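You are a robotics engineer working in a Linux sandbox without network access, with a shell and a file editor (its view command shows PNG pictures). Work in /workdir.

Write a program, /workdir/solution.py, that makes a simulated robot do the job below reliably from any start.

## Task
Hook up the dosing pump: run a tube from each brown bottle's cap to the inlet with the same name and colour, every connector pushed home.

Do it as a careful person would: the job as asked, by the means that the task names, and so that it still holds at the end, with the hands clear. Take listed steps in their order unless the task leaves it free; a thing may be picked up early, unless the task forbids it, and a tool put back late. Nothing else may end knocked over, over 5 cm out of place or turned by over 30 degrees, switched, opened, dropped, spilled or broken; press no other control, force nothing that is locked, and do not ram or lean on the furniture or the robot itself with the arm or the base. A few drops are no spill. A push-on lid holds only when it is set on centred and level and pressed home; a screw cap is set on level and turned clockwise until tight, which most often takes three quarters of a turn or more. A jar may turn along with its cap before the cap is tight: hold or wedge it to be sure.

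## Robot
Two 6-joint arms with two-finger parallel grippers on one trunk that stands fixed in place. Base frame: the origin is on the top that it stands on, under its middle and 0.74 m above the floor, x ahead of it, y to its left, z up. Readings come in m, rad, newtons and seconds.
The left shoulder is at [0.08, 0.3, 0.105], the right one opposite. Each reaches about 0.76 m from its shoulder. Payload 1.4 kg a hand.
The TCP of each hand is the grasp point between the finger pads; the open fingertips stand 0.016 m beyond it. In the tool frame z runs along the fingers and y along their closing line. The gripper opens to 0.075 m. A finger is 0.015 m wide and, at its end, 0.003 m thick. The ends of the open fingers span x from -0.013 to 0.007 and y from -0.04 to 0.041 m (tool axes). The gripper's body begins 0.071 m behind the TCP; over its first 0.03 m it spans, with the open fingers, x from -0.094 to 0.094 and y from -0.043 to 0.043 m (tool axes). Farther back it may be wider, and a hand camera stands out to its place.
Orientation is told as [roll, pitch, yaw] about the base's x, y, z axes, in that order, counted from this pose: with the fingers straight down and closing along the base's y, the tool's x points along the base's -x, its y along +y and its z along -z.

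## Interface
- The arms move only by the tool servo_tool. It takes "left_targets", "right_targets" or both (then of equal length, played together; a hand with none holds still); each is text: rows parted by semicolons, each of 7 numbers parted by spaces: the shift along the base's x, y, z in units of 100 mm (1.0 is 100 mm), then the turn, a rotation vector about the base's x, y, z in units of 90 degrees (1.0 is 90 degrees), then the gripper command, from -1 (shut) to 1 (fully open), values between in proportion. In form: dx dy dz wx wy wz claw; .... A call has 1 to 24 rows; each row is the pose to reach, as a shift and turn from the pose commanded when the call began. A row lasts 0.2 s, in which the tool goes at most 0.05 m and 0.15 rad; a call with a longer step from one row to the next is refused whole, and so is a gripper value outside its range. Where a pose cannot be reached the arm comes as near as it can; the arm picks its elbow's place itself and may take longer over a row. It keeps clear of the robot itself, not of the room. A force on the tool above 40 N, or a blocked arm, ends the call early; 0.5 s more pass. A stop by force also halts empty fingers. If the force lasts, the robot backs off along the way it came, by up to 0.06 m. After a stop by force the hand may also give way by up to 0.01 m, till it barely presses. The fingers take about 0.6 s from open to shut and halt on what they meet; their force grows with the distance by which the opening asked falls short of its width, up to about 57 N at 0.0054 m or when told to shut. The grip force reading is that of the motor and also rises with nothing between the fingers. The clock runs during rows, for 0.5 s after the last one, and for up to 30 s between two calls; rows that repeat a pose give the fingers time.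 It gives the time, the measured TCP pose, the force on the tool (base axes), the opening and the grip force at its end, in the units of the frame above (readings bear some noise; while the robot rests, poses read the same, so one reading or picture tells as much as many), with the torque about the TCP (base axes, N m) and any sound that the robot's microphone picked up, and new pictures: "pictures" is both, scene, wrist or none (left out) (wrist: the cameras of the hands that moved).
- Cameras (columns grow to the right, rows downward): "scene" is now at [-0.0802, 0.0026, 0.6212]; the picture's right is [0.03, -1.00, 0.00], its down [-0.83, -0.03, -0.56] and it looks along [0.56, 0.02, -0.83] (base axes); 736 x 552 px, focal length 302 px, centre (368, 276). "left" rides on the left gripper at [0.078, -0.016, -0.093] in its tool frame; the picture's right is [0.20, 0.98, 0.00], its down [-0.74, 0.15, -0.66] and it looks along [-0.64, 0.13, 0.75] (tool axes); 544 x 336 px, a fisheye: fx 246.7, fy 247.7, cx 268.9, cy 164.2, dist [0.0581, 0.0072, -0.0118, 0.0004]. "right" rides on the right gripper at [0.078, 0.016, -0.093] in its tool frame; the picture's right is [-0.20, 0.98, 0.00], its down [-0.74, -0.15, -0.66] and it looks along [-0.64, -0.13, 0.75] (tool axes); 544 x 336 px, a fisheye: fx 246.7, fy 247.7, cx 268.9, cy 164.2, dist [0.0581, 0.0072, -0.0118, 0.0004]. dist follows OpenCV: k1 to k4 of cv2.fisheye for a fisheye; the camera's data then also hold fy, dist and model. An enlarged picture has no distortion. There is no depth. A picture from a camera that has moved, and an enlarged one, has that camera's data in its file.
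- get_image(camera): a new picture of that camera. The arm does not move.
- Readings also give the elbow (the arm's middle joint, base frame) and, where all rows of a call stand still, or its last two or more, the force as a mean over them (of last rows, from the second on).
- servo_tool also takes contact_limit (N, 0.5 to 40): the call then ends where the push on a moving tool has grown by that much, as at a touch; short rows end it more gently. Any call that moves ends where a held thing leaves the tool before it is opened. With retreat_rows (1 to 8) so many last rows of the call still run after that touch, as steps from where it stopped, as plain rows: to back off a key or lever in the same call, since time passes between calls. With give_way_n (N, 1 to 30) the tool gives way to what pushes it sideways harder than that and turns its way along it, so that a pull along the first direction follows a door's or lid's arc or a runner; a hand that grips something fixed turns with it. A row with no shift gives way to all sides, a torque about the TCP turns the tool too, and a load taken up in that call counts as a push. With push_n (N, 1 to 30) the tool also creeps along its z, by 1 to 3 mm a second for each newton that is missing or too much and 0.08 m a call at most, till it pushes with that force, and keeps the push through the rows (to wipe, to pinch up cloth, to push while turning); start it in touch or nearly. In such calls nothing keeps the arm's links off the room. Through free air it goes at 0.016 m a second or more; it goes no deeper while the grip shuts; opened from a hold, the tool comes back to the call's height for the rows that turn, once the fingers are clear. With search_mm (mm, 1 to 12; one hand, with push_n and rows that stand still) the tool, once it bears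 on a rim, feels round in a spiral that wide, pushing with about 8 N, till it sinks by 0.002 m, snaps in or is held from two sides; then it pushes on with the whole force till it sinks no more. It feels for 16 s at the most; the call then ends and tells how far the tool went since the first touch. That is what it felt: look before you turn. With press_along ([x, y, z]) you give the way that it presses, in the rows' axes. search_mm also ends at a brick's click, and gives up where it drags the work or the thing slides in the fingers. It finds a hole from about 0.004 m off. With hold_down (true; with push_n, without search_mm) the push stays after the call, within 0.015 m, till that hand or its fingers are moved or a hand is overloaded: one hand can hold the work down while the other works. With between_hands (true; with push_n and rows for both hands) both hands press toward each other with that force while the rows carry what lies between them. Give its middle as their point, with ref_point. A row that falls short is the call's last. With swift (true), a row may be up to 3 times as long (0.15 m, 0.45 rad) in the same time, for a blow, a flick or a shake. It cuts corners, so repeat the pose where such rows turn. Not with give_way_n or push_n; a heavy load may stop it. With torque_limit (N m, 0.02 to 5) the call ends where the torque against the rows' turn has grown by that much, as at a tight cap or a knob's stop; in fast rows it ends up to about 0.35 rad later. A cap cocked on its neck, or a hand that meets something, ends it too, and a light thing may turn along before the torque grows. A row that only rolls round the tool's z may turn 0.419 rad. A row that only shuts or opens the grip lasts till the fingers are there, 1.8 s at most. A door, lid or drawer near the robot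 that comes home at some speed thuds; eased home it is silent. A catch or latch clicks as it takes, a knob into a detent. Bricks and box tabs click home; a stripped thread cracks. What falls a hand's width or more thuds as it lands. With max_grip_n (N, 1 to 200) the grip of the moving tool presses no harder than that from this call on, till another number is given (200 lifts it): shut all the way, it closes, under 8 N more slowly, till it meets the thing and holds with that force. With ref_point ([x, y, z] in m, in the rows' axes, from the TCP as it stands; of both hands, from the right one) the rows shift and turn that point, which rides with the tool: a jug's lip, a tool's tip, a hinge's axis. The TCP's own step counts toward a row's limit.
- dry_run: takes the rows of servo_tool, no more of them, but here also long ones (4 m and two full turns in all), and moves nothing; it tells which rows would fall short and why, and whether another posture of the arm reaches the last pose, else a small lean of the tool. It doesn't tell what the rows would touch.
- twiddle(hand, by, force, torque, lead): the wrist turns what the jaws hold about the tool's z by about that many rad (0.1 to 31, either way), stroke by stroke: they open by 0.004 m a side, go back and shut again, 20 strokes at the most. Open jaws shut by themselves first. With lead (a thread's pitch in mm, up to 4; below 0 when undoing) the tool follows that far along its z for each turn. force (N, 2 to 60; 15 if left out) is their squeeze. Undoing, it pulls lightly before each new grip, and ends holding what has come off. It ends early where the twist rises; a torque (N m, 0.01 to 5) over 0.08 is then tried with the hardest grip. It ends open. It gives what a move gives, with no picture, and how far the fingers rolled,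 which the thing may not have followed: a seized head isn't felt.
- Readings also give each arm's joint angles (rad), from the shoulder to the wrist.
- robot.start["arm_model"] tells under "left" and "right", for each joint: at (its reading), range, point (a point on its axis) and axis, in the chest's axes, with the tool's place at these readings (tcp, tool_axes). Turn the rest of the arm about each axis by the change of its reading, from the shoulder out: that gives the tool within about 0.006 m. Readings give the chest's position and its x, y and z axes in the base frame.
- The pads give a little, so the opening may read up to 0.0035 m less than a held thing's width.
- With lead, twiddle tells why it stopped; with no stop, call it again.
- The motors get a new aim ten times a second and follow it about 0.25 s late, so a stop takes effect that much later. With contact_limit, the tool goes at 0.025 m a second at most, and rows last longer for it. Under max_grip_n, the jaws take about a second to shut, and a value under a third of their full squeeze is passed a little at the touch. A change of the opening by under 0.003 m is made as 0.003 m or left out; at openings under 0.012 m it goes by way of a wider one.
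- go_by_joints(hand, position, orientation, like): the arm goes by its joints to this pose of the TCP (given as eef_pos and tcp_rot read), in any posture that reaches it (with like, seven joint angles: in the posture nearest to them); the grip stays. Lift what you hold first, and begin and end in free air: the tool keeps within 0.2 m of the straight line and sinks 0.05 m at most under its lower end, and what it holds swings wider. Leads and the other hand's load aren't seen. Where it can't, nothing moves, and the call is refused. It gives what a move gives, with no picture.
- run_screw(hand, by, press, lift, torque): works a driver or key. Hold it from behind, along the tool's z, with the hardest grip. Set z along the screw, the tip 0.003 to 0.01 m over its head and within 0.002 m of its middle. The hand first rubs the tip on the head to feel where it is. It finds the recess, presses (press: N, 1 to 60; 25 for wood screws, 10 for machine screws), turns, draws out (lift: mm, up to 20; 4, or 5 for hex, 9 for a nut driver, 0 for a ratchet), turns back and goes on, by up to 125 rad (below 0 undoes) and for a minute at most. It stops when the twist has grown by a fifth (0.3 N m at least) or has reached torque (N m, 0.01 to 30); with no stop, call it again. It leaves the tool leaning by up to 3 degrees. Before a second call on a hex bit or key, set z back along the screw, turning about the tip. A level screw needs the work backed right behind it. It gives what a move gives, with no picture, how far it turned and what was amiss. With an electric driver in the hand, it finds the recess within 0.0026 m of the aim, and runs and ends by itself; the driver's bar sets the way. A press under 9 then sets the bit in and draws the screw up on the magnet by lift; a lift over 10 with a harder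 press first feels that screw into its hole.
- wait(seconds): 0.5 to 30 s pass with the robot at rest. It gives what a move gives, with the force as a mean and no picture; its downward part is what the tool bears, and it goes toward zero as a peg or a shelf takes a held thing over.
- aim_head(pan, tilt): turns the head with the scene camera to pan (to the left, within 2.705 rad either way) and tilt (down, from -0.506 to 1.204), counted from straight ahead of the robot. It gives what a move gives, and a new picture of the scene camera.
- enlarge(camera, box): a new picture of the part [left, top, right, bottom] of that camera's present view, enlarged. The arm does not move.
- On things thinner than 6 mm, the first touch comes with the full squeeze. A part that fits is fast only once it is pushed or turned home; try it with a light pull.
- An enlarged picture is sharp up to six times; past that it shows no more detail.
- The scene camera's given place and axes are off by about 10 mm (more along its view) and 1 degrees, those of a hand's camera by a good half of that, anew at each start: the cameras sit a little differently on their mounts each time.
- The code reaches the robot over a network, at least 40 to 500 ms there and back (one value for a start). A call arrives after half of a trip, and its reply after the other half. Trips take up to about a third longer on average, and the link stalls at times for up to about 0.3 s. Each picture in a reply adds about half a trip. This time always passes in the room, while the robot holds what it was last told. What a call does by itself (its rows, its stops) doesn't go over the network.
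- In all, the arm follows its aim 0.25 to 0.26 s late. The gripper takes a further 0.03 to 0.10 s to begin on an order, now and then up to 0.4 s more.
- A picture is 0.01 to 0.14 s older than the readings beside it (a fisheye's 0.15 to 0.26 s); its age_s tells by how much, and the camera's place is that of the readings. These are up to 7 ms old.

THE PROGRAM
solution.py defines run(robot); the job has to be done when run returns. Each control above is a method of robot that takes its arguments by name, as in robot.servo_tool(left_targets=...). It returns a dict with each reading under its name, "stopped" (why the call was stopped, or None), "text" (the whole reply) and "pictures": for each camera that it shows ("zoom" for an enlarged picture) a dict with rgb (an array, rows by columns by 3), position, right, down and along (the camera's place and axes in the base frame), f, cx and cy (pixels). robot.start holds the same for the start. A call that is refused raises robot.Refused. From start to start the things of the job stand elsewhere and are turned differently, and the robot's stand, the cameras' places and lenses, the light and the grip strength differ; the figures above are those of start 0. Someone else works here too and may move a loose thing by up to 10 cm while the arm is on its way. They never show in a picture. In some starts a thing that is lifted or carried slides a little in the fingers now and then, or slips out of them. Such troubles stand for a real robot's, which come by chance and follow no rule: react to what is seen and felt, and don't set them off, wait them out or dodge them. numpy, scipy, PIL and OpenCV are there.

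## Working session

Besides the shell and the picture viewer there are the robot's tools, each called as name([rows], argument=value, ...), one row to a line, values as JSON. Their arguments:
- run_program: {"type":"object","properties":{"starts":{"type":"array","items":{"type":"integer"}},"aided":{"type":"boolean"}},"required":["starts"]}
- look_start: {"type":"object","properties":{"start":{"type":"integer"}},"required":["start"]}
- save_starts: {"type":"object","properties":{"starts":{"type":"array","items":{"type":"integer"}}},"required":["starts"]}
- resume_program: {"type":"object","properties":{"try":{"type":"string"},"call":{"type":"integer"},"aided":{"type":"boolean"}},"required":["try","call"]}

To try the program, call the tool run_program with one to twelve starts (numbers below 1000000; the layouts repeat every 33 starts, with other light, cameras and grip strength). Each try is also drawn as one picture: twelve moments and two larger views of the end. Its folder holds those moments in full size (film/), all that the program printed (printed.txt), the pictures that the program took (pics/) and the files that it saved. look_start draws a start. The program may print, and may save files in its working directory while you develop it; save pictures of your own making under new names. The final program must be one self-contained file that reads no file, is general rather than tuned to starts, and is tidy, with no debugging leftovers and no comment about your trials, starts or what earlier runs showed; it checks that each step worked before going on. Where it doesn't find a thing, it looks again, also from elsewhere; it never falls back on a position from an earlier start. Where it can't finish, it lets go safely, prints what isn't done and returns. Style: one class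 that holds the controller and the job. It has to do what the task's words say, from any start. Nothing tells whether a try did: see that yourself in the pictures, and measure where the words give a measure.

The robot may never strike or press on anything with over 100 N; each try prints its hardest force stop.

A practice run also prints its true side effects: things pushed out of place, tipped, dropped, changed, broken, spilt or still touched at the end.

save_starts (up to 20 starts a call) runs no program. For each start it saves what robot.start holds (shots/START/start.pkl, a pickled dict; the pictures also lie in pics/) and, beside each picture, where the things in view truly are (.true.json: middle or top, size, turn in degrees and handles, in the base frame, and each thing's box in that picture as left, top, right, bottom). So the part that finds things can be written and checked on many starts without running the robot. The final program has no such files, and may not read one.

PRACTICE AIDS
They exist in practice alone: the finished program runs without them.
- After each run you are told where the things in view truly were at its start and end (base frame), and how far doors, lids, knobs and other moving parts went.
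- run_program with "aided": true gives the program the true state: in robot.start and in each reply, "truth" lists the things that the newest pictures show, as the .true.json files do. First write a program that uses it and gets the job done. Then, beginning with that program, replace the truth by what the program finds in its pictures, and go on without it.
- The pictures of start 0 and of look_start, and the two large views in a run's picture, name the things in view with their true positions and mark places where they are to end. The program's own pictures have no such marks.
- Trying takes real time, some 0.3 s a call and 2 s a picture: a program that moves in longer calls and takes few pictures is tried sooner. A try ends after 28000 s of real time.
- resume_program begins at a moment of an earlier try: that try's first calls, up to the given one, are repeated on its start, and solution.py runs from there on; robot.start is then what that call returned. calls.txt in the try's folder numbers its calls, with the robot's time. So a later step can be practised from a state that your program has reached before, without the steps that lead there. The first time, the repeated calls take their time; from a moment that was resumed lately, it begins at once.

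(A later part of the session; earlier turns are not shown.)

run_program(starts=[56,57,58,59,60,61,62,63,64,65,42,44], aided=true)

```text
start 56: the program ran to its end; ended at 1199 s after 826 calls; force stops 2, the hardest at 40 N; side effects: none; picture: runs/063_start56/film.png
truly, at the start (base frame, m): feed tube middle [0.263, -0.021, 0.003]; tube connector middle [0.296, -0.266, 0.006], turned 6.0 degrees; tube connector middle [0.224, 0.223, 0.006], turned -175.0 degrees; feed tube middle [0.369, -0.038, 0.003]; tube connector middle [0.418, -0.28, 0.006], turned 11.0 degrees; tube connector middle [0.307, 0.2, 0.006], turned -161.0 degrees; feed tube middle [0.327, 0.065, 0.003]; tube connector middle [0.311, -0.181, 0.006], turned -4.0 degrees; tube connector middle [0.342, 0.312, 0.006], turned 177.0 degrees; feed tube middle [0.258, 0.086, 0.004]; tube connector middle [0.256, -0.161, 0.006], turned 0.0 degrees; tube connector middle [0.262, 0.333, 0.006], turned -178.0 degrees; catch bottle middle [0.3, -0.383, 0.046], turned 90.0 degrees; catch bottle middle [0.3, -0.467, 0.046], turned 90.0 degrees; marine feed bottle middle [0.175, 0.295, 0.055], turned 90.0 degrees; violet feed bottle middle [0.175, 0.215, 0.055], turned 90.0 degrees
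truly, at the end (base frame, m): feed tube middle [0.242, 0.118, 0.135]; tube connector middle [0.143, 0.021, 0.086], turned -78.0 degrees; tube connector middle [0.175, 0.215, 0.113], turned -79.0 degrees; feed tube middle [0.218, -0.071, 0.182]; tube connector middle [0.176, -0.195, 0.113], turned -38.0 degrees; tube connector middle [0.141, 0.071, 0.088], turned -60.0 degrees; feed tube middle [0.232, 0.209, 0.175]; tube connector middle [0.139, 0.121, 0.086], turned -58.0 degrees; tube connector middle [0.176, 0.295, 0.113], turned -59.0 degrees; feed tube middle [0.245, -0.072, 0.136]; tube connector middle [0.175, -0.115, 0.113], turned -68.0 degrees; tube connector middle [0.144, -0.029, 0.086], turned -58.0 degrees; scent card middle [0.275, 0.525, 0.033], turned 90.0 degrees; yellow divider middle [0.305, 0.525, 0.03], turned 90.0 degrees; yellow divider middle [0.335, 0.525, 0.03], turned 90.0 degrees; catch bottle middle [0.3, -0.467, 0.046], turned 90.0 degrees
all tubes are hooked up

start 57: the program ran to its end; ended at 1319 s after 801 calls; force stops 0; side effects: none; picture: runs/063_start57/film.png
truly, at the start (base frame, m): feed tube middle [0.391, 0.098, 0.003]; tube connector middle [0.403, -0.149, 0.006], turned 3.0 degrees; tube connector middle [0.38, 0.345, 0.006], turned -177.0 degrees; feed tube middle [0.366, -0.034, 0.003]; tube connector middle [0.382, -0.281, 0.006], turned 4.0 degrees; tube connector middle [0.347, 0.213, 0.006], turned -176.0 degrees; feed tube middle [0.347, 0.053, 0.003]; tube connector middle [0.362, -0.194, 0.006], turned 5.0 degrees; tube connector middle [0.333, 0.299, 0.006], turned -177.0 degrees; feed tube middle [0.239, -0.034, 0.003]; tube connector middle [0.215, -0.279, 0.006],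 turned -7.0 degrees; tube connector middle [0.262, 0.212, 0.006], turned 174.0 degrees; catch bottle middle [0.3, -0.383, 0.046], turned 90.0 degrees; catch bottle middle [0.3, -0.467, 0.046], turned 90.0 degrees; marine feed bottle middle [0.175, 0.295, 0.055], turned 90.0 degrees; violet feed bottle middle [0.175, 0.215, 0.055], turned 90.0 degrees
truly, at the end (base frame, m): feed tube middle [0.245, -0.05, 0.163]; tube connector middle [0.176, -0.195, 0.113], turned -66.0 degrees; tube connector middle [0.175, 0.075, 0.086], turned -46.0 degrees; feed tube middle [0.259, 0.123, 0.119]; tube connector middle [0.175, 0.025, 0.086], turned -100.0 degrees; tube connector middle [0.175, 0.215, 0.113], turned -65.0 degrees; feed tube middle [0.261, -0.085, 0.132]; tube connector middle [0.175, -0.115, 0.113], turned -76.0 degrees; tube connector middle [0.175, -0.025, 0.086], turned -55.0 degrees; feed tube middle [0.247, 0.202, 0.185]; tube connector middle [0.175, 0.125, 0.087], turned -67.0 degrees; tube connector middle [0.176, 0.295, 0.113], turned -64.0 degrees; scent card middle [0.275, 0.525, 0.033], turned 90.0 degrees; catch bottle middle [0.3, -0.467, 0.046], turned 90.0 degrees; yellow divider middle [0.305, 0.525, 0.03], turned 90.0 degrees; yellow divider middle [0.335, 0.525, 0.03], turned 90.0 degrees
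all tubes are hooked up

start 58: the program ran to its end; ended at 1282 s after 901 calls; force stops 0; side effects: none; picture: runs/063_start58/film.png
truly, at the start (base frame, m): feed tube middle [0.403, 0.054, 0.003]; tube connector middle [0.396, -0.193, 0.006], turned -2.0 degrees; tube connector middle [0.411, 0.301, 0.006], turned 178.0 degrees; feed tube middle [0.287, -0.006, 0.003]; tube connector middle [0.339, -0.247, 0.006], turned 14.0 degrees; tube connector middle [0.243, 0.237, 0.006], turned -169.0 degrees; feed tube middle [0.291, -0.025, 0.004]; tube connector middle [0.269, -0.271, 0.006], turned -4.0 degrees; tube connector middle [0.306, 0.222, 0.006], turned 179.0 degrees; feed tube middle [0.272, 0.069, 0.004]; tube connector middle [0.263, -0.178, 0.006], turned -1.0 degrees; tube connector middle [0.291, 0.315, 0.006], turned 177.0 degrees; catch bottle middle [0.3, -0.383, 0.046], turned 90.0 degrees; catch bottle middle [0.3, -0.467, 0.046], turned 90.0 degrees; marine feed bottle middle [0.175, 0.295, 0.055], turned 90.0 degrees; violet feed bottle middle [0.175, 0.215, 0.055], turned 90.0 degrees
truly, at the end (base frame, m): feed tube middle [0.249, 0.224, 0.171]; tube connector middle [0.165, 0.122, 0.086], turned -69.0 degrees; tube connector middle [0.176, 0.296, 0.113], turned -56.0 degrees; feed tube middle [0.227, -0.05, 0.184]; tube connector middle [0.176, -0.195, 0.113], turned -59.0 degrees; tube connector middle [0.167, 0.072, 0.087], turned -34.0 degrees; feed tube middle [0.261, -0.072, 0.135]; tube connector middle [0.176, -0.115, 0.113], turned -79.0 degrees; tube connector middle [0.171, -0.027, 0.087], turned -44.0 degrees; feed tube middle [0.249, 0.103, 0.164]; tube connector middle [0.169, 0.022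, 0.086], turned -78.0 degrees; tube connector middle [0.175, 0.214, 0.113], turned -86.0 degrees; scent card middle [0.275, 0.525, 0.033], turned 90.0 degrees; yellow divider middle [0.305, 0.525, 0.03], turned 90.0 degrees; yellow divider middle [0.335, 0.525, 0.03], turned 90.0 degrees; black divider middle [0.365, 0.525, 0.03], turned 90.0 degrees
the left hand has lost its connector
all tubes are hooked up

start 59: the program ran to its end; ended at 1656 s after 1197 calls; force stops 0; side effects: feed marine tipped; picture: runs/063_start59/film.png
truly, at the start (base frame, m): feed tube middle [0.367, -0.023, 0.003]; tube connector middle [0.326, -0.266, 0.006], turned -10.0 degrees; tube connector middle [0.41, 0.221, 0.006], turned 170.0 degrees; feed tube middle [0.249, -0.022, 0.003]; tube connector middle [0.266, -0.268, 0.006], turned 5.0 degrees; feed tube middle [0.331, 0.093, 0.003]; tube connector middle [0.3, -0.152, 0.006], turned -2.0 degrees; tube connector middle [0.368, 0.337, 0.006], turned 171.0 degrees; feed tube middle [0.268, 0.038, 0.003]; tube connector middle [0.302, -0.207, 0.006], turned 17.0 degrees; tube connector middle [0.258, 0.284, 0.006], turned -179.0 degrees; catch bottle middle [0.3, -0.383, 0.046], turned 90.0 degrees; catch bottle middle [0.3, -0.467, 0.046], turned 90.0 degrees; marine feed bottle middle [0.175, 0.295, 0.055], turned 90.0 degrees; violet feed bottle middle [0.175, 0.215, 0.055], turned 90.0 degrees; black divider middle [0.395, 0.525, 0.03], turned 90.0 degrees
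truly, at the end (base frame, m): feed tube middle [0.244, -0.051, 0.177]; tube connector middle [0.175, -0.195, 0.113], turned -72.0 degrees; tube connector middle [0.196, 0.08, 0.086], turned -41.0 degrees; feed tube middle [0.259, -0.068, 0.09]; tube connector middle [0.175, -0.115, 0.113], turned -82.0 degrees; tube connector middle [0.192, -0.019, 0.086], turned -70.0 degrees; feed tube middle [0.331, 0.119, 0.074]; tube connector middle [0.199, 0.13, 0.089], turned -72.0 degrees; tube connector middle [0.35, 0.254, 0.031], turned -176.0 degrees; feed tube middle [0.269, 0.121, 0.13]; tube connector middle [0.194, 0.03, 0.086], turned -87.0 degrees; tube connector middle [0.175, 0.215, 0.113], turned -76.0 degrees; scent card middle [0.275, 0.525, 0.033], turned 90.0 degrees; yellow divider middle [0.305, 0.525, 0.03], turned 90.0 degrees; yellow divider middle [0.335, 0.525, 0.03], turned 90.0 degrees; catch bottle middle [0.3, -0.467, 0.046], turned 90.0 degrees
the connector is not where it was seen
the connector is not where it was seen
the connector is not where it was seen
the connector is not where it was seen
the connector is not where it was seen
the connector is not where it was seen
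the connector is not where it was seen
the connector is not where it was seen
the connector is not where it was seen
the connector is not where it was seen
the connector is not where it was seen
the connector is not where it was seen
the connector is not where it was seen
the connector is not where it was seen
the connector is not where it was seen
the connector is not where it was seen
the connector is not where it was seen
the connector is not where it was seen
the connector is not where it was seen
the connector is not where it was seen
the connector is not where it was seen
the connector is not where it was seen
the connector is not where it was seen
the connector is not where it was seen
the connector is not where it was seen
the connector is not where it was seen
the connector is not where it was seen
the connector is not where it was seen
the connector is not where it was seen
the connector is not where it was seen
the connector is not where it was seen
giving up: a tube could not be hooked up
not done: 1 of the four tubes are not hooked up

start 60: the program ran to its end; ended at 1141 s after 828 calls; force stops 0; side effects: none; picture: runs/063_start60/film.png
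truly, at the start (base frame, m): feed tube middle [0.47, 0.096, 0.003]; tube connector middle [0.471, -0.151, 0.006], turned 0.0 degrees; tube connector middle [0.471, 0.343, 0.006], turned -180.0 degrees; feed tube middle [0.418, -0.024, 0.003]; tube connector middle [0.432, -0.271, 0.006], turned 3.0 degrees; tube connector middle [0.405, 0.222, 0.006], turned -177.0 degrees; feed tube middle [0.391, 0.091, 0.003]; tube connector middle [0.412, -0.155, 0.006], turned 5.0 degrees; tube connector middle [0.37, 0.337, 0.006], turned -175.0 degrees; feed tube middle [0.322, 0.004, 0.003]; tube connector middle [0.316, -0.243, 0.006], turned -1.0 degrees; tube connector middle [0.326, 0.251, 0.006], turned 179.0 degrees; catch bottle middle [0.35, -0.383, 0.046], turned 90.0 degrees; marine feed bottle middle [0.225, 0.295, 0.055], turned 90.0 degrees; catch bottle middle [0.35, -0.467, 0.046], turned 90.0 degrees; violet feed bottle middle [0.225, 0.215, 0.055], turned 90.0 degrees
truly, at the end (base frame, m): feed tube middle [0.3, 0.192, 0.169]; tube connector middle [0.217, 0.127, 0.087], turned -72.0 degrees; tube connector middle [0.226, 0.295, 0.113], turned -117.0 degrees; feed tube middle [0.281, -0.059, 0.168]; tube connector middle [0.225, -0.195, 0.113], turned -99.0 degrees; tube connector middle [0.22, 0.077, 0.086], turned -28.0 degrees; feed tube middle [0.297, 0.124, 0.17]; tube connector middle [0.224, 0.027, 0.086], turned -88.0 degrees; tube connector middle [0.225, 0.215, 0.113], turned -36.0 degrees; feed tube middle [0.311, -0.086, 0.128]; tube connector middle [0.225, -0.115, 0.113], turned -89.0 degrees; tube connector middle [0.228, -0.022, 0.086], turned -46.0 degrees; scent card middle [0.325, 0.525, 0.033], turned 90.0 degrees; yellow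 divider middle [0.355, 0.525, 0.03], turned 90.0 degrees; square post middle [0.188, -0.445, 0.091], turned 90.0 degrees; yellow divider middle [0.385, 0.525, 0.03], turned 90.0 degrees
all tubes are hooked up

start 61: the program ran to its end; ended at 1842 s after 1271 calls; force stops 1, the hardest at 40 N; side effects: none; picture: runs/063_start61/film.png
truly, at the start (base frame, m): feed tube middle [0.39, -0.022, 0.003]; tube connector middle [0.415, -0.268, 0.006], turned 6.0 degrees; tube connector middle [0.371, 0.224, 0.006], turned -177.0 degrees; feed tube middle [0.296, -0.012, 0.003]; tube connector middle [0.305, -0.258, 0.006], turned 0.0 degrees; tube connector middle [0.268, 0.233, 0.006], turned -170.0 degrees; feed tube middle [0.248, 0.096, 0.003]; tube connector middle [0.257, 0.343, 0.006], turned 178.0 degrees; feed tube middle [0.277, 0.006, 0.004]; tube connector middle [0.253, -0.238, 0.006], turned 5.0 degrees; tube connector middle [0.352, 0.238, 0.006], turned 155.0 degrees; catch bottle middle [0.3, -0.383, 0.046], turned 90.0 degrees; catch bottle middle [0.3, -0.467, 0.046], turned 90.0 degrees; marine feed bottle middle [0.175, 0.295, 0.055], turned 90.0 degrees; violet feed bottle middle [0.175, 0.215, 0.055], turned 90.0 degrees; black divider middle [0.395, 0.525, 0.03], turned 90.0 degrees
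truly, at the end (base frame, m): feed tube middle [0.255, 0.127, 0.142]; tube connector middle [0.165, 0.024, 0.086], turned -78.0 degrees; tube connector middle [0.175, 0.214, 0.113], turned -61.0 degrees; feed tube middle [0.245, -0.059, 0.119]; tube connector middle [0.175, -0.195, 0.113], turned -58.0 degrees; tube connector middle [0.169, 0.074, 0.086], turned -67.0 degrees; feed tube middle [0.24, -0.083, 0.107]; tube connector middle [0.175, -0.114, 0.113], turned -81.0 degrees; tube connector middle [0.162, -0.026, 0.086], turned -55.0 degrees; feed tube middle [0.251, 0.233, 0.093]; tube connector middle [0.173, 0.124, 0.086], turned -14.0 degrees; tube connector middle [0.176, 0.296, 0.113], turned -100.0 degrees; scent card middle [0.275, 0.525, 0.033], turned 90.0 degrees; yellow divider middle [0.305, 0.525, 0.03], turned 90.0 degrees; yellow divider middle [0.335, 0.525, 0.03], turned 90.0 degrees; catch bottle middle [0.3, -0.467, 0.046], turned 90.0 degrees
the left hand has lost its connector
something is in the left hand's way
all tubes are hooked up

start 62: the program ran to its end; ended at 1508 s after 781 calls; force stops 0; side effects: none; picture: runs/063_start62/film.png
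truly, at the start (base frame, m): feed tube middle [0.423, 0.02, 0.003]; tube connector middle [0.423, -0.227, 0.006], turned 0.0 degrees; tube connector middle [0.424, 0.267, 0.006], turned 180.0 degrees; feed tube middle [0.337, 0.001, 0.003]; tube connector middle [0.339, -0.246, 0.006], turned -4.0 degrees; tube connector middle [0.328, 0.248, 0.006], turned -176.0 degrees; feed tube middle [0.338, 0.078, 0.004]; tube connector middle [0.3, -0.164, 0.006], turned -15.0 degrees; tube connector middle [0.371, 0.321, 0.006], turned 167.0 degrees; feed tube middle [0.298, 0.064, 0.003]; tube connector middle [0.273, -0.181, 0.006], turned -6.0 degrees; tube connector middle [0.318, 0.31, 0.006], turned 175.0 degrees; catch bottle middle [0.3, -0.383, 0.046], turned 90.0 degrees; catch bottle middle [0.3, -0.467, 0.046], turned 90.0 degrees; marine feed bottle middle [0.175, 0.295, 0.055], turned 90.0 degrees; violet feed bottle middle [0.175, 0.215, 0.055], turned 90.0 degrees
truly, at the end (base frame, m): feed tube middle [0.243, 0.219, 0.169]; tube connector middle [0.149, 0.123, 0.086], turned -56.0 degrees; tube connector middle [0.175, 0.296, 0.113], turned -68.0 degrees; feed tube middle [0.232, -0.052, 0.164]; tube connector middle [0.175, -0.195, 0.113], turned -91.0 degrees; tube connector middle [0.15, 0.073, 0.086], turned -13.0 degrees; feed tube middle [0.248, -0.068, 0.106]; tube connector middle [0.175, -0.115, 0.113], turned -75.0 degrees; tube connector middle [0.152, -0.027, 0.086], turned -57.0 degrees; feed tube middle [0.24, 0.102, 0.162]; tube connector middle [0.151, 0.023, 0.086], turned -75.0 degrees; tube connector middle [0.176, 0.215, 0.113], turned -88.0 degrees; scent card middle [0.275, 0.525, 0.033], turned 90.0 degrees; yellow divider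 middle [0.305, 0.525, 0.03], turned 90.0 degrees; yellow divider middle [0.335, 0.525, 0.03], turned 90.0 degrees; black divider middle [0.365, 0.525, 0.03], turned 90.0 degrees
all tubes are hooked up

start 63: the program ran to its end; ended at 1148 s after 788 calls; force stops 1, the hardest at 40 N; side effects: none; picture: runs/063_start63/film.png
truly, at the start (base frame, m): feed tube middle [0.381, -0.011, 0.003]; tube connector middle [0.389, -0.256, 0.006], turned 5.0 degrees; tube connector middle [0.379, 0.235, 0.006], turned -175.0 degrees; feed tube middle [0.37, 0.102, 0.004]; tube connector middle [0.429, -0.137, 0.006], turned 18.0 degrees; tube connector middle [0.342, 0.347, 0.006], turned -178.0 degrees; feed tube middle [0.289, -0.03, 0.004]; tube connector middle [0.326, -0.273, 0.006], turned 7.0 degrees; tube connector middle [0.24, 0.212, 0.006], turned -170.0 degrees; feed tube middle [0.279, 0.069, 0.003]; tube connector middle [0.28, 0.315, 0.006], turned -176.0 degrees; catch bottle middle [0.3, -0.383, 0.046], turned 90.0 degrees; catch bottle middle [0.3, -0.467, 0.046], turned 90.0 degrees; marine feed bottle middle [0.175, 0.295, 0.055], turned 90.0 degrees; black divider middle [0.395, 0.525, 0.03], turned 90.0 degrees; violet feed bottle middle [0.175, 0.215, 0.055], turned 90.0 degrees
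truly, at the end (base frame, m): feed tube middle [0.242, 0.211, 0.174]; tube connector middle [0.15, 0.127, 0.086], turned -60.0 degrees; tube connector middle [0.176, 0.295, 0.113], turned -66.0 degrees; feed tube middle [0.228, -0.052, 0.172]; tube connector middle [0.176, -0.194, 0.113], turned -39.0 degrees; tube connector middle [0.151, 0.077, 0.086], turned -47.0 degrees; feed tube middle [0.239, 0.111, 0.167]; tube connector middle [0.151, 0.027, 0.086], turned -78.0 degrees; tube connector middle [0.176, 0.215, 0.113], turned -66.0 degrees; feed tube middle [0.252, -0.075, 0.128]; tube connector middle [0.176, -0.115, 0.113], turned -69.0 degrees; tube connector middle [0.152, -0.023, 0.086], turned -56.0 degrees; scent card middle [0.275, 0.525, 0.033], turned 90.0 degrees; yellow divider middle [0.305, 0.525, 0.03], turned 90.0 degrees; yellow divider middle [0.335, 0.525, 0.03], turned 90.0 degrees; black divider middle [0.365, 0.525, 0.03], turned 90.0 degrees
all tubes are hooked up

start 64: the program ran to its end; ended at 1425 s after 867 calls; force stops 0; side effects: none; picture: runs/063_start64/film.png
truly, at the start (base frame, m): feed tube middle [0.402, 0.001, 0.003]; tube connector middle [0.42, -0.245, 0.006], turned 4.0 degrees; tube connector middle [0.385, 0.248, 0.006], turned -176.0 degrees; feed tube middle [0.376, 0.055, 0.003]; tube connector middle [0.4, -0.191, 0.006], turned 5.0 degrees; tube connector middle [0.353, 0.301, 0.006], turned -175.0 degrees; feed tube middle [0.339, 0.083, 0.003]; tube connector middle [0.362, -0.163, 0.006], turned 5.0 degrees; tube connector middle [0.316, 0.329, 0.006], turned -175.0 degrees; feed tube middle [0.264, -0.012, 0.003]; tube connector middle [0.238, -0.258, 0.006], turned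 -6.0 degrees; tube connector middle [0.289, 0.234, 0.006], turned 174.0 degrees; catch bottle middle [0.3, -0.383, 0.046], turned 90.0 degrees; catch bottle middle [0.3, -0.467, 0.046], turned 90.0 degrees; marine feed bottle middle [0.175, 0.295, 0.055], turned 90.0 degrees; violet feed bottle middle [0.175, 0.215, 0.055], turned 90.0 degrees
truly, at the end (base frame, m): feed tube middle [0.231, 0.213, 0.176]; tube connector middle [0.131, 0.121, 0.086], turned -47.0 degrees; tube connector middle [0.176, 0.296, 0.114], turned -67.0 degrees; feed tube middle [0.217, -0.053, 0.176]; tube connector middle [0.175, -0.195, 0.114], turned -37.0 degrees; tube connector middle [0.134, 0.072, 0.086], turned -47.0 degrees; feed tube middle [0.228, 0.108, 0.172]; tube connector middle [0.138, 0.021, 0.086], turned -76.0 degrees; tube connector middle [0.175, 0.215, 0.113], turned -67.0 degrees; feed tube middle [0.245, -0.075, 0.133]; tube connector middle [0.175, -0.115, 0.113], turned -77.0 degrees; tube connector middle [0.141, -0.028, 0.086], turned -56.0 degrees; scent card middle [0.275, 0.525, 0.033], turned 90.0 degrees; yellow divider middle [0.305, 0.525, 0.03], turned 90.0 degrees; yellow divider middle [0.335, 0.525, 0.03], turned 90.0 degrees; catch bottle middle [0.3, -0.467, 0.046], turned 90.0 degrees
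all tubes are hooked up

start 65: the program ran to its end; ended at 1168 s after 819 calls; force stops 0; side effects: none; picture: runs/063_start65/film.png
truly, at the start (base frame, m): feed tube middle [0.306, -0.033, 0.003]; tube connector middle [0.244, -0.27, 0.006], turned -10.0 degrees; tube connector middle [0.372, 0.203, 0.006], turned 170.0 degrees; feed tube middle [0.309, -0.026, 0.004]; tube connector middle [0.36, -0.268, 0.006], turned 11.0 degrees; tube connector middle [0.25, 0.214, 0.006], turned -167.0 degrees; feed tube middle [0.334, 0.037, 0.004]; tube connector middle [0.336, -0.206, 0.006], turned -9.0 degrees; tube connector middle [0.334, 0.28, 0.006], turned 168.0 degrees; feed tube middle [0.248, 0.048, 0.003]; tube connector middle [0.247, -0.199, 0.006], turned -4.0 degrees; tube connector middle [0.24, 0.294, 0.006], turned -178.0 degrees; catch bottle middle [0.3, -0.383, 0.046], turned 90.0 degrees; catch bottle middle [0.3, -0.467, 0.046], turned 90.0 degrees; marine feed bottle middle [0.175, 0.295, 0.055], turned 90.0 degrees; violet feed bottle middle [0.175, 0.215, 0.055], turned 90.0 degrees
truly, at the end (base frame, m): feed tube middle [0.253, -0.051, 0.113]; tube connector middle [0.175, -0.115, 0.113], turned -68.0 degrees; tube connector middle [0.175, -0.025, 0.087], turned -46.0 degrees; feed tube middle [0.261, 0.123, 0.138]; tube connector middle [0.175, 0.025, 0.086], turned -79.0 degrees; tube connector middle [0.175, 0.215, 0.113], turned -66.0 degrees; feed tube middle [0.248, -0.056, 0.126]; tube connector middle [0.175, -0.195, 0.113], turned -58.0 degrees; tube connector middle [0.175, 0.075, 0.086], turned -37.0 degrees; feed tube middle [0.255, 0.212, 0.171]; tube connector middle [0.175, 0.125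, 0.086], turned -59.0 degrees; tube connector middle [0.176, 0.295, 0.113], turned -66.0 degrees; scent card middle [0.275, 0.525, 0.033], turned 90.0 degrees; yellow divider middle [0.305, 0.525, 0.03], turned 90.0 degrees; catch bottle middle [0.3, -0.467, 0.046], turned 90.0 degrees; yellow divider middle [0.335, 0.525, 0.03], turned 90.0 degrees
all tubes are hooked up

start 42: the program ran to its end; ended at 1133 s after 752 calls; force stops 1, the hardest at 40 N; side effects: none; picture: runs/063_start42/film.png
truly, at the start (base frame, m): feed tube middle [0.383, 0.066, 0.003]; tube connector middle [0.385, -0.181, 0.006], turned 0.0 degrees; tube connector middle [0.381, 0.313, 0.006], turned -180.0 degrees; feed tube middle [0.36, -0.019, 0.003]; tube connector middle [0.36, -0.266, 0.006], turned 0.0 degrees; tube connector middle [0.362, 0.228, 0.006], turned 180.0 degrees; feed tube middle [0.293, -0.059, 0.003]; tube connector middle [0.29, -0.305, 0.006], turned -1.0 degrees; tube connector middle [0.295, 0.189, 0.006], turned 179.0 degrees; feed tube middle [0.248, 0.086, 0.003]; tube connector middle [0.264, 0.332, 0.006], turned 176.0 degrees; catch bottle middle [0.3, -0.383, 0.046], turned 90.0 degrees; catch bottle middle [0.3, -0.467, 0.046], turned 90.0 degrees; marine feed bottle middle [0.175, 0.295, 0.055], turned 90.0 degrees; violet feed bottle middle [0.175, 0.215, 0.055], turned 90.0 degrees; black divider middle [0.395, 0.525, 0.03], turned 90.0 degrees
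truly, at the end (base frame, m): feed tube middle [0.262, 0.225, 0.165]; tube connector middle [0.185, 0.125, 0.086], turned -61.0 degrees; tube connector middle [0.176, 0.295, 0.113], turned -56.0 degrees; feed tube middle [0.24, -0.047, 0.173]; tube connector middle [0.175, -0.195, 0.113], turned -62.0 degrees; tube connector middle [0.181, 0.076, 0.086], turned -37.0 degrees; feed tube middle [0.262, 0.116, 0.143]; tube connector middle [0.177, 0.026, 0.086], turned -71.0 degrees; tube connector middle [0.176, 0.215, 0.113], turned -86.0 degrees; feed tube middle [0.259, -0.086, 0.145]; tube connector middle [0.175, -0.115, 0.113], turned -80.0 degrees; tube connector middle [0.173, -0.024, 0.086], turned -56.0 degrees; scent card middle [0.275, 0.525, 0.033], turned 90.0 degrees; yellow divider middle [0.305, 0.525, 0.03], turned 90.0 degrees; catch bottle middle [0.3, -0.467, 0.046], turned 90.0 degrees; yellow divider middle [0.335, 0.525, 0.03], turned 90.0 degrees
all tubes are hooked up

start 44: the program ran to its end; ended at 1412 s after 874 calls; force stops 0; side effects: none; picture: runs/063_start44/film.png
truly, at the start (base frame, m): feed tube middle [0.402, 0.0, 0.003]; tube connector middle [0.389, -0.247, 0.006], turned -3.0 degrees; tube connector middle [0.416, 0.246, 0.006], turned 177.0 degrees; feed tube middle [0.281, -0.074, 0.003]; tube connector middle [0.276, -0.321, 0.006], turned -1.0 degrees; tube connector middle [0.288, 0.173, 0.006], turned 179.0 degrees; feed tube middle [0.334, 0.079, 0.003]; tube connector middle [0.313, -0.167, 0.006], turned -5.0 degrees; tube connector middle [0.353, 0.325, 0.006], turned 175.0 degrees; feed tube middle [0.24, 0.048, 0.003]; tube connector middle [0.248, -0.199, 0.006], turned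 2.0 degrees; tube connector middle [0.232, 0.295, 0.006], turned -178.0 degrees; catch bottle middle [0.3, -0.383, 0.046], turned 90.0 degrees; catch bottle middle [0.3, -0.467, 0.046], turned 90.0 degrees; marine feed bottle middle [0.175, 0.295, 0.055], turned 90.0 degrees; violet feed bottle middle [0.175, 0.215, 0.055], turned 90.0 degrees
truly, at the end (base frame, m): feed tube middle [0.244, 0.217, 0.164]; tube connector middle [0.147, 0.126, 0.086], turned -62.0 degrees; tube connector middle [0.176, 0.295, 0.113], turned -69.0 degrees; feed tube middle [0.239, -0.056, 0.118]; tube connector middle [0.175, -0.115, 0.114], turned -82.0 degrees; tube connector middle [0.153, -0.024, 0.086], turned -59.0 degrees; feed tube middle [0.239, -0.05, 0.145]; tube connector middle [0.176, -0.195, 0.113], turned -72.0 degrees; tube connector middle [0.149, 0.076, 0.086], turned -48.0 degrees; feed tube middle [0.244, 0.108, 0.148]; tube connector middle [0.151, 0.026, 0.086], turned -83.0 degrees; tube connector middle [0.175, 0.215, 0.113], turned -69.0 degrees; scent card middle [0.275, 0.525, 0.033], turned 90.0 degrees; catch bottle middle [0.3, -0.467, 0.046], turned 90.0 degrees; yellow divider middle [0.305, 0.525, 0.03], turned 90.0 degrees; yellow divider middle [0.335, 0.525, 0.03], turned 90.0 degrees
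the left hand has lost its connector
all tubes are hooked up
```

```bash
cd /workdir && python3 sm.py 063 1300 | sed -e 's/ inlet/ i/g; s/ cap/ c/g; s/left/L/g; s/right/R/g; s/ push OK//g' | cut -c1-900; grep -n "plug left cap\|plug right inlet" runs/063_start59/log.txt
```

```text
063_start42 t=1132 Pl lay Pr 62° Sl 22° 57° Sr 20° [l i az190 22°]191 [r c az170 20°]232 Pr lay Pl 64° Sr 16° 62° Sl 12° [r i az180 16° push STOP(the force on the t)@362 OK]362 [l c az160 11° F@381]400 Pr lay Pl 59° Sl 20° 64° Sr 12° [l i az210 21°]536 [r c az190 12°]569 Pl lay Pr 58° Sr 22° 59° Sl 6° [r i az190 23°]712 [l c az190 7° F@732]744 "all tubes are hooked up"@752

063_start44 t=1410 Pr lay Pl 58° Sl 24° 62° Sr 20° [l i az190 24°]189 [r c az170 INSPECT?@198 19°]228 Pr lay Pl 59° Sr 22° 58° Sl 15° [r i az170 22°]397 [l c az180 12° F@414]434 Pl lay Pr 60° Sl STOP(the held thing lef)@506 "the L hand has lost its connector"@507 lay Pl 58° Sl 20° 59° Sr 17° [l i az200 20°]616 [r c az180 18° F@634]648 Pr lay Pl 62° Sr 24° 58° Sl 9° [r i az190 24°]804 [l c az180 9°]866 "all tubes are hooked up"@874

063_start56 t=1198 Pl lay Pr 59° Sl 25° 63° Sr 16° [l i az190 25° push STOP(the force on the t)@197 OK]197 [r c az180 16°]227 Pr lay Pl 61° Sr 20° 60° Sl 14° [r i az170 20° push STOP(the force on the t)@356 OK]356 [l c az170 15°]392 Pl lay Pr 61° Sl 21° 62° Sr 9° [l i az190 21°]524 [r c az210 9° F@543]556 Pr lay Pl 60° Sr 24° 59° Sl 8° [r i az190 25° push push FAIL]@738 [r i az190 25°]783 [l c az190 9° F@803]818 "all tubes are hooked up"@826

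063_start57 t=1317 Pl lay Pr 57° Sl 24° 58° Sr 21° [l i az190 25°]190 [r c az170 21°]223 Pl lay Pr 58° Sr 25° 58° Sl 17° [r i az170 26°]365 [l c az180 17°]402 Pl lay Pr 58° Sl 24° 59° Sr 15° [l i az200 25°]543 [r c az180 15°]574 Pl~ PUTl@599 "search ['(332.4 258.1)', '(232.8 -206.6)']"@626 Pl lay Pr 59° Sr 28° 57° Sl 7° [r i az180 28°]757 [l c az180 7°]793 "all tubes are hooked up"@801

063_start58 t=1281 Pr lay Pl STOP(the held thing lef)@109 "the L hand has lost its connector"@110 lay Pl 64° Sl 18° 59° Sr 22° [l i az200 18°]233 [r c az170 23°]282 Pl lay Pr 58° Sr 24° 65° Sl 11° [r i az170 25°]461 [l c az160 9°]496 Pr lay Pl 61° Sl 21° 59° Sr 13° [l i az210 21° F@614]638 [r c az190 14°]673 Pr lay Pl 58° Sr 30° Sr 26° 60° Sl 4° [r i az180 27°]848 [l c az190 4°]893 "all tubes are hooked up"@901

063_start59 t=1656 Pr lay Pl 65° Sl 14° 57° Sr 19° [l i az180 15°]186 [r c az170 20°]223 Pr lay Pl 59° Sr 24° 59° Sl 11° [r i az170 25°]357 [l c az170 13°]393 Pr lay Pl 59° Sl 20° 59° Sr 14° [l i az210 20°]527 [r c az180 15°]562 Pr lay Pl 57° Sr 24° 59° Sl 4° [r i az190 24°]747 [l c az190 4° push BLIND@799 FAIL]@799 [l c az170 INSPECT?@806 72° F@811x2 INSPECT?@813 F@814 INSPECT?@815 PUTl@815 "pump moved (11.6 3.4) (1.5 3.2) []"@826 Pl~ "the connector is not where it was seen"@835 MISS@835 Pl~ "the connector is not where it was seen"@847 MISS@847 Pl~ "the connector is not where it was seen"@859 MISS@859 Pl~ "the connector is not where it was seen"@871 MISS@871 Pl~ "the connector is not where it was seen"@883 MISS@883 Pl~ "the connector is not where it was seen"@895 MISS@895 Pl~ "the connector is not where it was seen"@907 MISS@907 Pl~ "the connector is not where it was seen"@919 MISS@919 

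063_start60 t=1140 Pl lay Pr 56° Sl 23° 57° Sr 24° [l i az200 23°]195 [r c az160 24°]233 Pl lay Pr 58° Sr 27° 59° Sl 18° [r i az160 28°]374 [l c az210 18°]407 Pl lay Pr 61° Sl 15° 58° Sr 22° [l i az220 15°]550 [r c az150 23°]583 Pl lay Pr 57° Sr 28° 58° Sl 17° [r i az180 28°]727 [l c az180 17° push push FAIL]@787 [l c az130 17° F@804]820 "all tubes are hooked up"@828

063_start61 t=1841 Pl lay Pr 58° Sl 21° 60° Sr 21° [l i az190 21°]196 [r c az170 21°]242 Pr lay Pl 64° Sr 20° 61° Sl "the L hand has lost its connector"@349 lay Pl 63° Sl 4° [r i az170 21°]441 [l c az180 5° F@458]479 Pr lay Pl 64° Sl 15° 60° Sr 12° [l i az180 15°]628 [r c az190 12° F@647]660 Pl F@677x2 "something is in the L hand's way"@678 heard:pop@679 Pl F@704 lay F@711 lay F@718 lay PUTl@722 Pl F@751 lay heard:pop@758 lay Pr 56° Sr 26° 61° Sl 14° Sl 5° [r i az190 26°]903 [l c az190 INSPECT?@914 5° F@926]944 "open ['(159.9 223.4 104.0)', '(150.0 31.1 78.0)'] 2"@952 Pr lay Pl 60° Sr 26° 63° Sl INSPECT?@1047 INSPECT?@1049 PUTl@1049 lay Pl 59° Sl 12° [r i az170 26° F@1129 push STOP(the force on the t)@1156 OK]1156 [l c az160 12° push push FAIL]@1232 [l c az140 15°]1263 "all tubes are hooked up"@1271

063_start62 t=1505 Pr lay Pl 59° Sl 23° 60° Sr 21° [l i az190 24°]186 [r c az170 21°]223 Pl lay Pr 63° Sr 21° 59° Sl 7° [r i az170 21°]372 [l c az160 9° F@390]404 Pl lay lay Pr 60° Sl 24° 62° Sr 12° [l i az190 25°]553 [r c az200 12°]587 Pr lay Pl 62° Sr 25° 62° Sl 0° [r i az190 26°]737 [l c az180 3° F@756]773 "all tubes are hooked up"@781

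063_start63 t=1147 Pl lay Pr 57° Sl 21° 65° Sr 24° Sr 12° [l i az190 21°]210 [r c az180 12°]242 Pl lay Pr 59° Sr 27° 56° Sl 14° [r i az170 28° push STOP(the force on the t)@385 OK]385 [l c az180 14° F@402]419 Pl lay Pr 58° Sl 17° 61° Sr 9° [l i az200 18°]565 [r c az210 10°]602 Pl lay Pr 58° Sr 24° 64° Sl 7° [r i az190 25°]744 [l c az180 6°]780 "all tubes are hooked up"@788

063_start64 t=1423 Pl lay Pr 58° Sl 21° 61° Sr 18° [l i az190 21°]191 [r c az170 17°]226 Pl lay Pr 60° Sr 18° 58° Sl 15° [r i az170 19° push]403 [l c az180 15°]447 Pl lay Pr 58° Sl 24° Sl 16° 60° Sr 6° [l i az200 16° push]628 [r c az210 6° F@645]664 Pl lay Pr 61° Sr 19° 64° Sl 1° [r i az200 20°]813 [l c az180 1° F@835]859 "all tubes are hooked up"@867

063_start65 t=1167 Pr lay Pl 59° Sl 25° 57° Sr 17° [l i az200 26°]186 [r c az180 18° push]250 Pl lay lay Pr 58° Sr 22° 58° Sl 14° [r i az170 23°]404 [l c az180 14°]444 Pl lay Pr 60° Sl 21° 57° Sr 12° [l i az210 21° F@570]590 [r c az190 12°]631 Pr lay Pl 62° Sr 25° 58° Sl 7° [r i az190 26°]775 [l c az180 7° F@793]811 "all tubes are hooked up"@819

138: 328   475 plug right inlet (192.0 40.4 78.0) az 170
159: 363   520 plug left cap (177.4 229.7 104.0) az 170
305: 677   957 plug right inlet (187.6 140.4 78.0) az 190
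327: 755  1046 plug left cap (177.3 310.4 104.0) az 190
356: 803  1097 plug left cap (177.3 310.4 104.0) az 170
```

View /workdir/runs/063_start59/film.png

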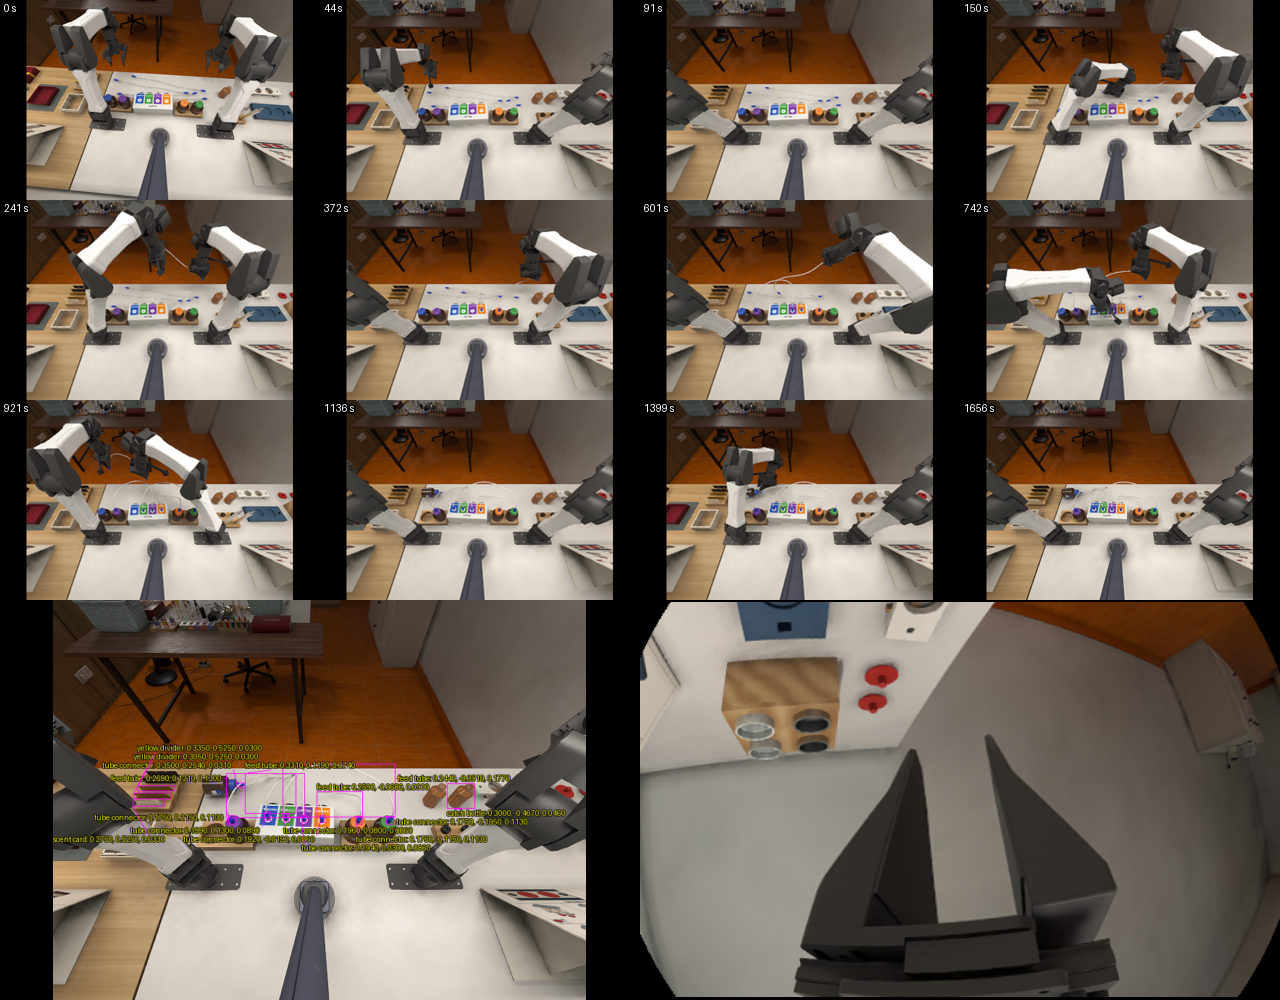

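```bash
cd /workdir && sed -n 327,372p runs/063_start59/log.txt | cut -c1-220; sed -n 318,326p runs/063_start59/log.txt | cut -c1-200; grep -h "heard" runs/06[23]*/log.txt | cut -c12- | sed 's/[0-9.]\+/N/g' | sort | uniq -c | sort -rn | head
```

```text
 755  1046 plug left cap (177.3 310.4 104.0) az 190
 758  1050   inspect left True ('(-1.5 -3.5 15.7)', 4.9, 5.8, 0.61) w 0.0105
 760  1051   sight left cap guess (174.9 293.8 103.8) ('(0.5 1.5 4.5)', [1.4, -1.0])
 763  1054   sight left cap guess (176.4 294.6 108.3) ('(-1.5 -0.8 0.2)', [1.3, -1.0])
 766  1057   sight left cap guess (175.3 293.5 108.5) ('(0.1 0.5 -0.5)', [1.6, -0.9])
 766  1057     tip-hole (6.9 0.6 6.9) true (185.0 298.0 128.0) yaw -56.0 tilt 7
 768  1060     bear_down True from (-0.9 -0.8 16.9) to (2.9 0.0 10.6) F [ 1.3 -1.2  5.7]
 769  1060   sight left cap guess (175.6 293.9 107.8) ('(-0.6 0.8 -0.5)', [1.6, -0.9])
 769  1060   aligned; tip moved (-0.8 0.1 1.4) tip-hole (12.2 0.8 -0.3) q [ 0.12 -0.49  2.12  1.42 -0.08 -0.05] true (188.0 298.0 122.0) yaw -56.0 tilt 6
 774  1064   sight left cap guess (175.0 294.8 107.3) ('(-0.4 -0.7 0.3)', [1.3, -0.9])
 774  1064     tip-hole (0.2 1.1 6.6) true (177.0 298.0 129.0) yaw -56.0 tilt 6
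 781  1072     set_on True 7 -0.2,1.2,7 -1.2,0.6,3 -0.9,0.5,3 0.3,-1.1,3 0.3,-0.7,3 0.1,-0.3,2 -0.0,-0.1,-0
 781  1072     on hole (-0.0 -0.1 -0.9) F [-0.1  0.3  2.3]
 782  1073     press 6 tip (-0.1 1.0 -0.9) F [ 0.4 -0.1  3.2] rot [ 0.2 -0.  -0. ]
 783  1074     press 11 tip (-0.0 1.0 -3.4) F [ 0.5 -0.7 10.6] rot [ 0.3  0.1 -0.2]
 784  1075     press 15 tip (0.4 0.5 -4.1) F [-1.1  0.5 14.4] rot [ 0.2  0.2 -0.2]
 785  1077     press 18 tip (-0.4 1.5 -5.0) F [ 0.  -0.3 18.9] rot [-0.   0.2 -0.1]
 786  1078     press 21 tip (-0.5 1.5 -5.9) F [ 0.4 -1.1 19.7] rot [-0.  -0.  -0.1]
 787  1079     press 24 tip (-0.8 1.2 -6.9) F [ 0.2  0.4 23.2] rot [-0.2  0.2  0.1]
 788  1080     press 27 tip (-1.7 0.7 -9.4) F [-1.1 -1.1 25.4] rot [-0.3  0.4 -0. ]
 789  1082     press 30 tip (-2.2 0.2 -9.7) F [ 0.7  0.7 28.8] rot [-0.2  0.6 -0. ]
 790  1083     press 33 tip (-1.9 0.5 -10.2) F [-0.3 -0.9 33. ] rot [-0.   0.5 -0.3]
 791  1084     press 25 tip (-1.8 0.2 -9.9) F [ 0.4  0.7 23.8] rot [-0.1  0.1  0.3]
 792  1086     press 16 tip (-0.4 0.4 -8.4) F [-0.1 -0.4 18.8] rot [-0.1 -0.8  0.3]
 793  1087     press 11 tip (-0.3 -0.8 -7.7) F [-1.2  1.  11.4] rot [-0.2 -0.9  0.2]
 794  1088     press 3 tip (-1.6 -1.2 -6.9) F [ 0.  -0.2  3.3] rot [-0.2 -0.1  0.1]
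 799  1092   sight left cap guess (174.8 293.9 107.6) None
 799  1092   insert False
 801  1096 --- step 24
 803  1097 plug left cap (177.3 310.4 104.0) az 170
 806  1100   poor held fit None
 806  1100   inspect left False False w 0.0105
 808  1102   inspect left True ('(10.4 -2.9 14.0)', 72.3, 0.6, 0.6) w 0.0105
 810  1106 --- step 25
 811  1109    FORCE [-6.5  1.4 -6.9] [-0.3  1.   0.8] ['work', 'ready_connector', 'travel']
 812  1111    FORCE [0.8 2.1 7.2] [ 0.1 -0.1 -0.1] ['work', 'ready_connector']
 813  1111   poor held fit None
 813  1111   inspect left False False w 0.0105
 814  1114    FORCE [3.8 1.5 4.8] [-0.1  0.   0.1] ['work', 'ready_connector']
 815  1114   poor held fit None
 815  1114   inspect left False False w 0.0105
 815  1114 --- step 26
 815  1114 put_down left
 816  1116    TXT heard: snap
 823  1129 --- step 27
 826  1136 SAY pump moved (11.6 3.4) (1.5 3.2) []
 743  1023     press 6 tip (-1.9 1.5 -1.1) F [-0.7 -1.4  3.2] rot [ 0.6  0.  -0.2]
 744  1025     press 11 tip (-4.0 0.1 -5.6) F [-0.3 -1.8  8.8] rot [-0.5  0.7 -0.1]
 745  1027    TXT heard: snap
 745  1027     press 15 tip (-5.2 -2.1 -11.5) F [ 1.   2.6 12.7] rot [-1.2  0.9  0.1]
 746  1029     press 5 tip (-3.2 0.8 -10.1) F [1.  0.5 6.9] rot [ 0.2 -0.1 -0.3]
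 747  1031     press 1 tip (-0.2 1.0 -9.1) F [-1.  -1.3  0.5] rot [ 0.7 -0.5 -0.4]
 747  1031   insert True
 750  1036 --- step 23
 754  1046    TXT left hand would fall short: row 6 (row 6: the arm would meet the robot's body; short by 0.007 m and 0.017 rad; no clear posture reaches the last pose 
    190    TXT heard: snap
      2    TXT heard: pop
      1    TXT heard: thud
```

```bash
cd /workdir && awk '$1>=505 && $1<=527' runs/063_start56/log.txt | cut -c1-200; echo; awk '$1>=715 && $1<=738' runs/063_start56/log.txt | cut -c1-170; echo; awk '$1>=660 && $1<=682' runs/063_start61/log.txt | cut -c1-250
```

```text
 506   756   sight left inlet guess (144.9 74.9 84.1) ('(-0.3 -0.2 -0.5)', [1.5, -0.1])
 506   756     tip-hole (7.8 1.7 9.1) true (149.0 72.0 106.0) yaw -59.0 tilt 2
 508   759     bear_down True from (-0.0 0.3 19.1) to (0.1 -0.4 8.0) F [-0.8 -0.3  5.5]
 509   759   sight left inlet guess (144.8 74.7 83.4) ('(0.1 -0.1 -0.7)', [1.4, -0.1])
 509   759   aligned; tip moved (0.8 -0.2 -1.5) tip-hole (6.7 0.7 -0.2) q [-1.27 -0.16  2.    1.24  0.35 -1.43] true (149.0 72.0 95.0) yaw -59.0 tilt 2
 514   764   sight left inlet guess (144.9 74.6 82.7) ('(-2.8 -1.0 0.3)', [1.4, -0.1])
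 514   764     tip-hole (2.0 0.6 5.8) true (142.0 71.0 101.0) yaw -58.0 tilt 2
 519   770     set_on True 5 -0.1,-1.0,6 -1.0,-1.5,3 -0.2,-1.1,3 -0.2,-0.0,2 0.5,0.4,-0
 519   770     on hole (0.5 0.4 -0.6) F [ 0.1 -1.7  2.4]
 520   771     press 6 tip (-0.9 -0.5 -1.7) F [-0.7  1.2  6.4] rot [-0.1 -0.1  0.2]
 521   773     press 11 tip (-0.5 0.5 -3.0) F [ 0.3 -0.5  7.1] rot [ 0.3  0.  -0.1]
 522   774    TXT heard: snap
 522   774     press 15 tip (-1.0 0.8 -9.2) F [-1.5  1.3 12.5] rot [0.9 0.3 0.1]
 523   775     press 4 tip (-2.0 2.2 -8.3) F [ 1.9 -2.8  4.9] rot [ 0.9  0.3 -0.2]
 524   777     press 1 tip (-1.4 -1.1 -8.3) F [-0.4  0.8  2.8] rot [-1.  -0.   0.2]
 524   777   insert True
 527   782 --- step 17

 715  1067   sight right inlet guess (140.9 111.0 82.4) ('(2.0 -0.5 0.6)', [1.3, 1.7])
 715  1067     tip-hole (-1.8 2.8 7.5) true (139.0 123.0 103.0) yaw -58.0 tilt 3
 732  1086     set_on True 17 -2.0,-0.9,3 0.3,-0.4,3 0.3,-0.4,3 0.1,-0.5,3 0.0,-0.4,3 0.0,1.9,1 0.0,1.9,1 -0.0,1.2,0 -0.7,-3.5,4 -0.3,-0.6,6 -0.1,0.4,6 0.7,-1.6,2 0.4,-1.
 732  1086     on hole (-0.1 -0.8 -0.5) F [-0.9  0.9  1.4]
 733  1087     press 6 tip (-2.3 0.2 -0.8) F [0.8 0.9 6.7] rot [-0.1  0.2 -0.1]
 734  1088     press 11 tip (-2.1 0.4 -1.4) F [-0.7 -1.3 10.7] rot [ 0.2  0.2 -0.3]
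 735  1090     press 15 tip (-2.7 -0.6 -2.2) F [ 0.3 -0.5 13.3] rot [ 0.1  0.2 -0.1]
 736  1092     press 18 tip (-2.9 -1.7 -2.6) F [ 0.2  0.4 19.2] rot [-0.2  0.1 -0.1]
 737  1093     press 11 tip (-2.0 -0.2 -1.8) F [ 0.5 -0.8  8.6] rot [ 0.4  0.  -0.1]
 738  1095     press 1 tip (-0.6 -1.9 -0.5) F [-0.5 -0.5  1.2] rot [-0.  -0.2  0.1]
 738  1095   insert False

 660   929     press 4 tip (-0.8 -0.1 -7.1) F [-1.2  1.1  3.2] rot [-0.3  0.1 -0.2]
 660   929   insert True
 666   938   pump (0.5 0.3) (0.1 0.3) []
 668   938 open [] 2
 668   938 --- step 20
 669   938   pump (0.0 0.0) (0.0 0.0) []
 671   938 survey (350.3 229.9)-61/0.4 (401.0 -263.1)-81/1.0
 671   938 pick left (350.3 229.9 6.0) True score 0.0220 open 0.020 roll 0.00
 677   961    FORCE [-7.1 -0.5 -2.2] [0.1 0.  0.8] ['pick', 'pick', 'settle']
 678   962    FORCE [-12.4  -1.8  -3.6] [ 0.6 -0.1  0.2] ['pick', 'pick', 'settle']
 678   962 SAY something is in the left hand's way
 678   962 --- step 21
 679   964    TXT heard: pop
 681   969   pump (0.0 0.0) (0.0 0.0) []
```

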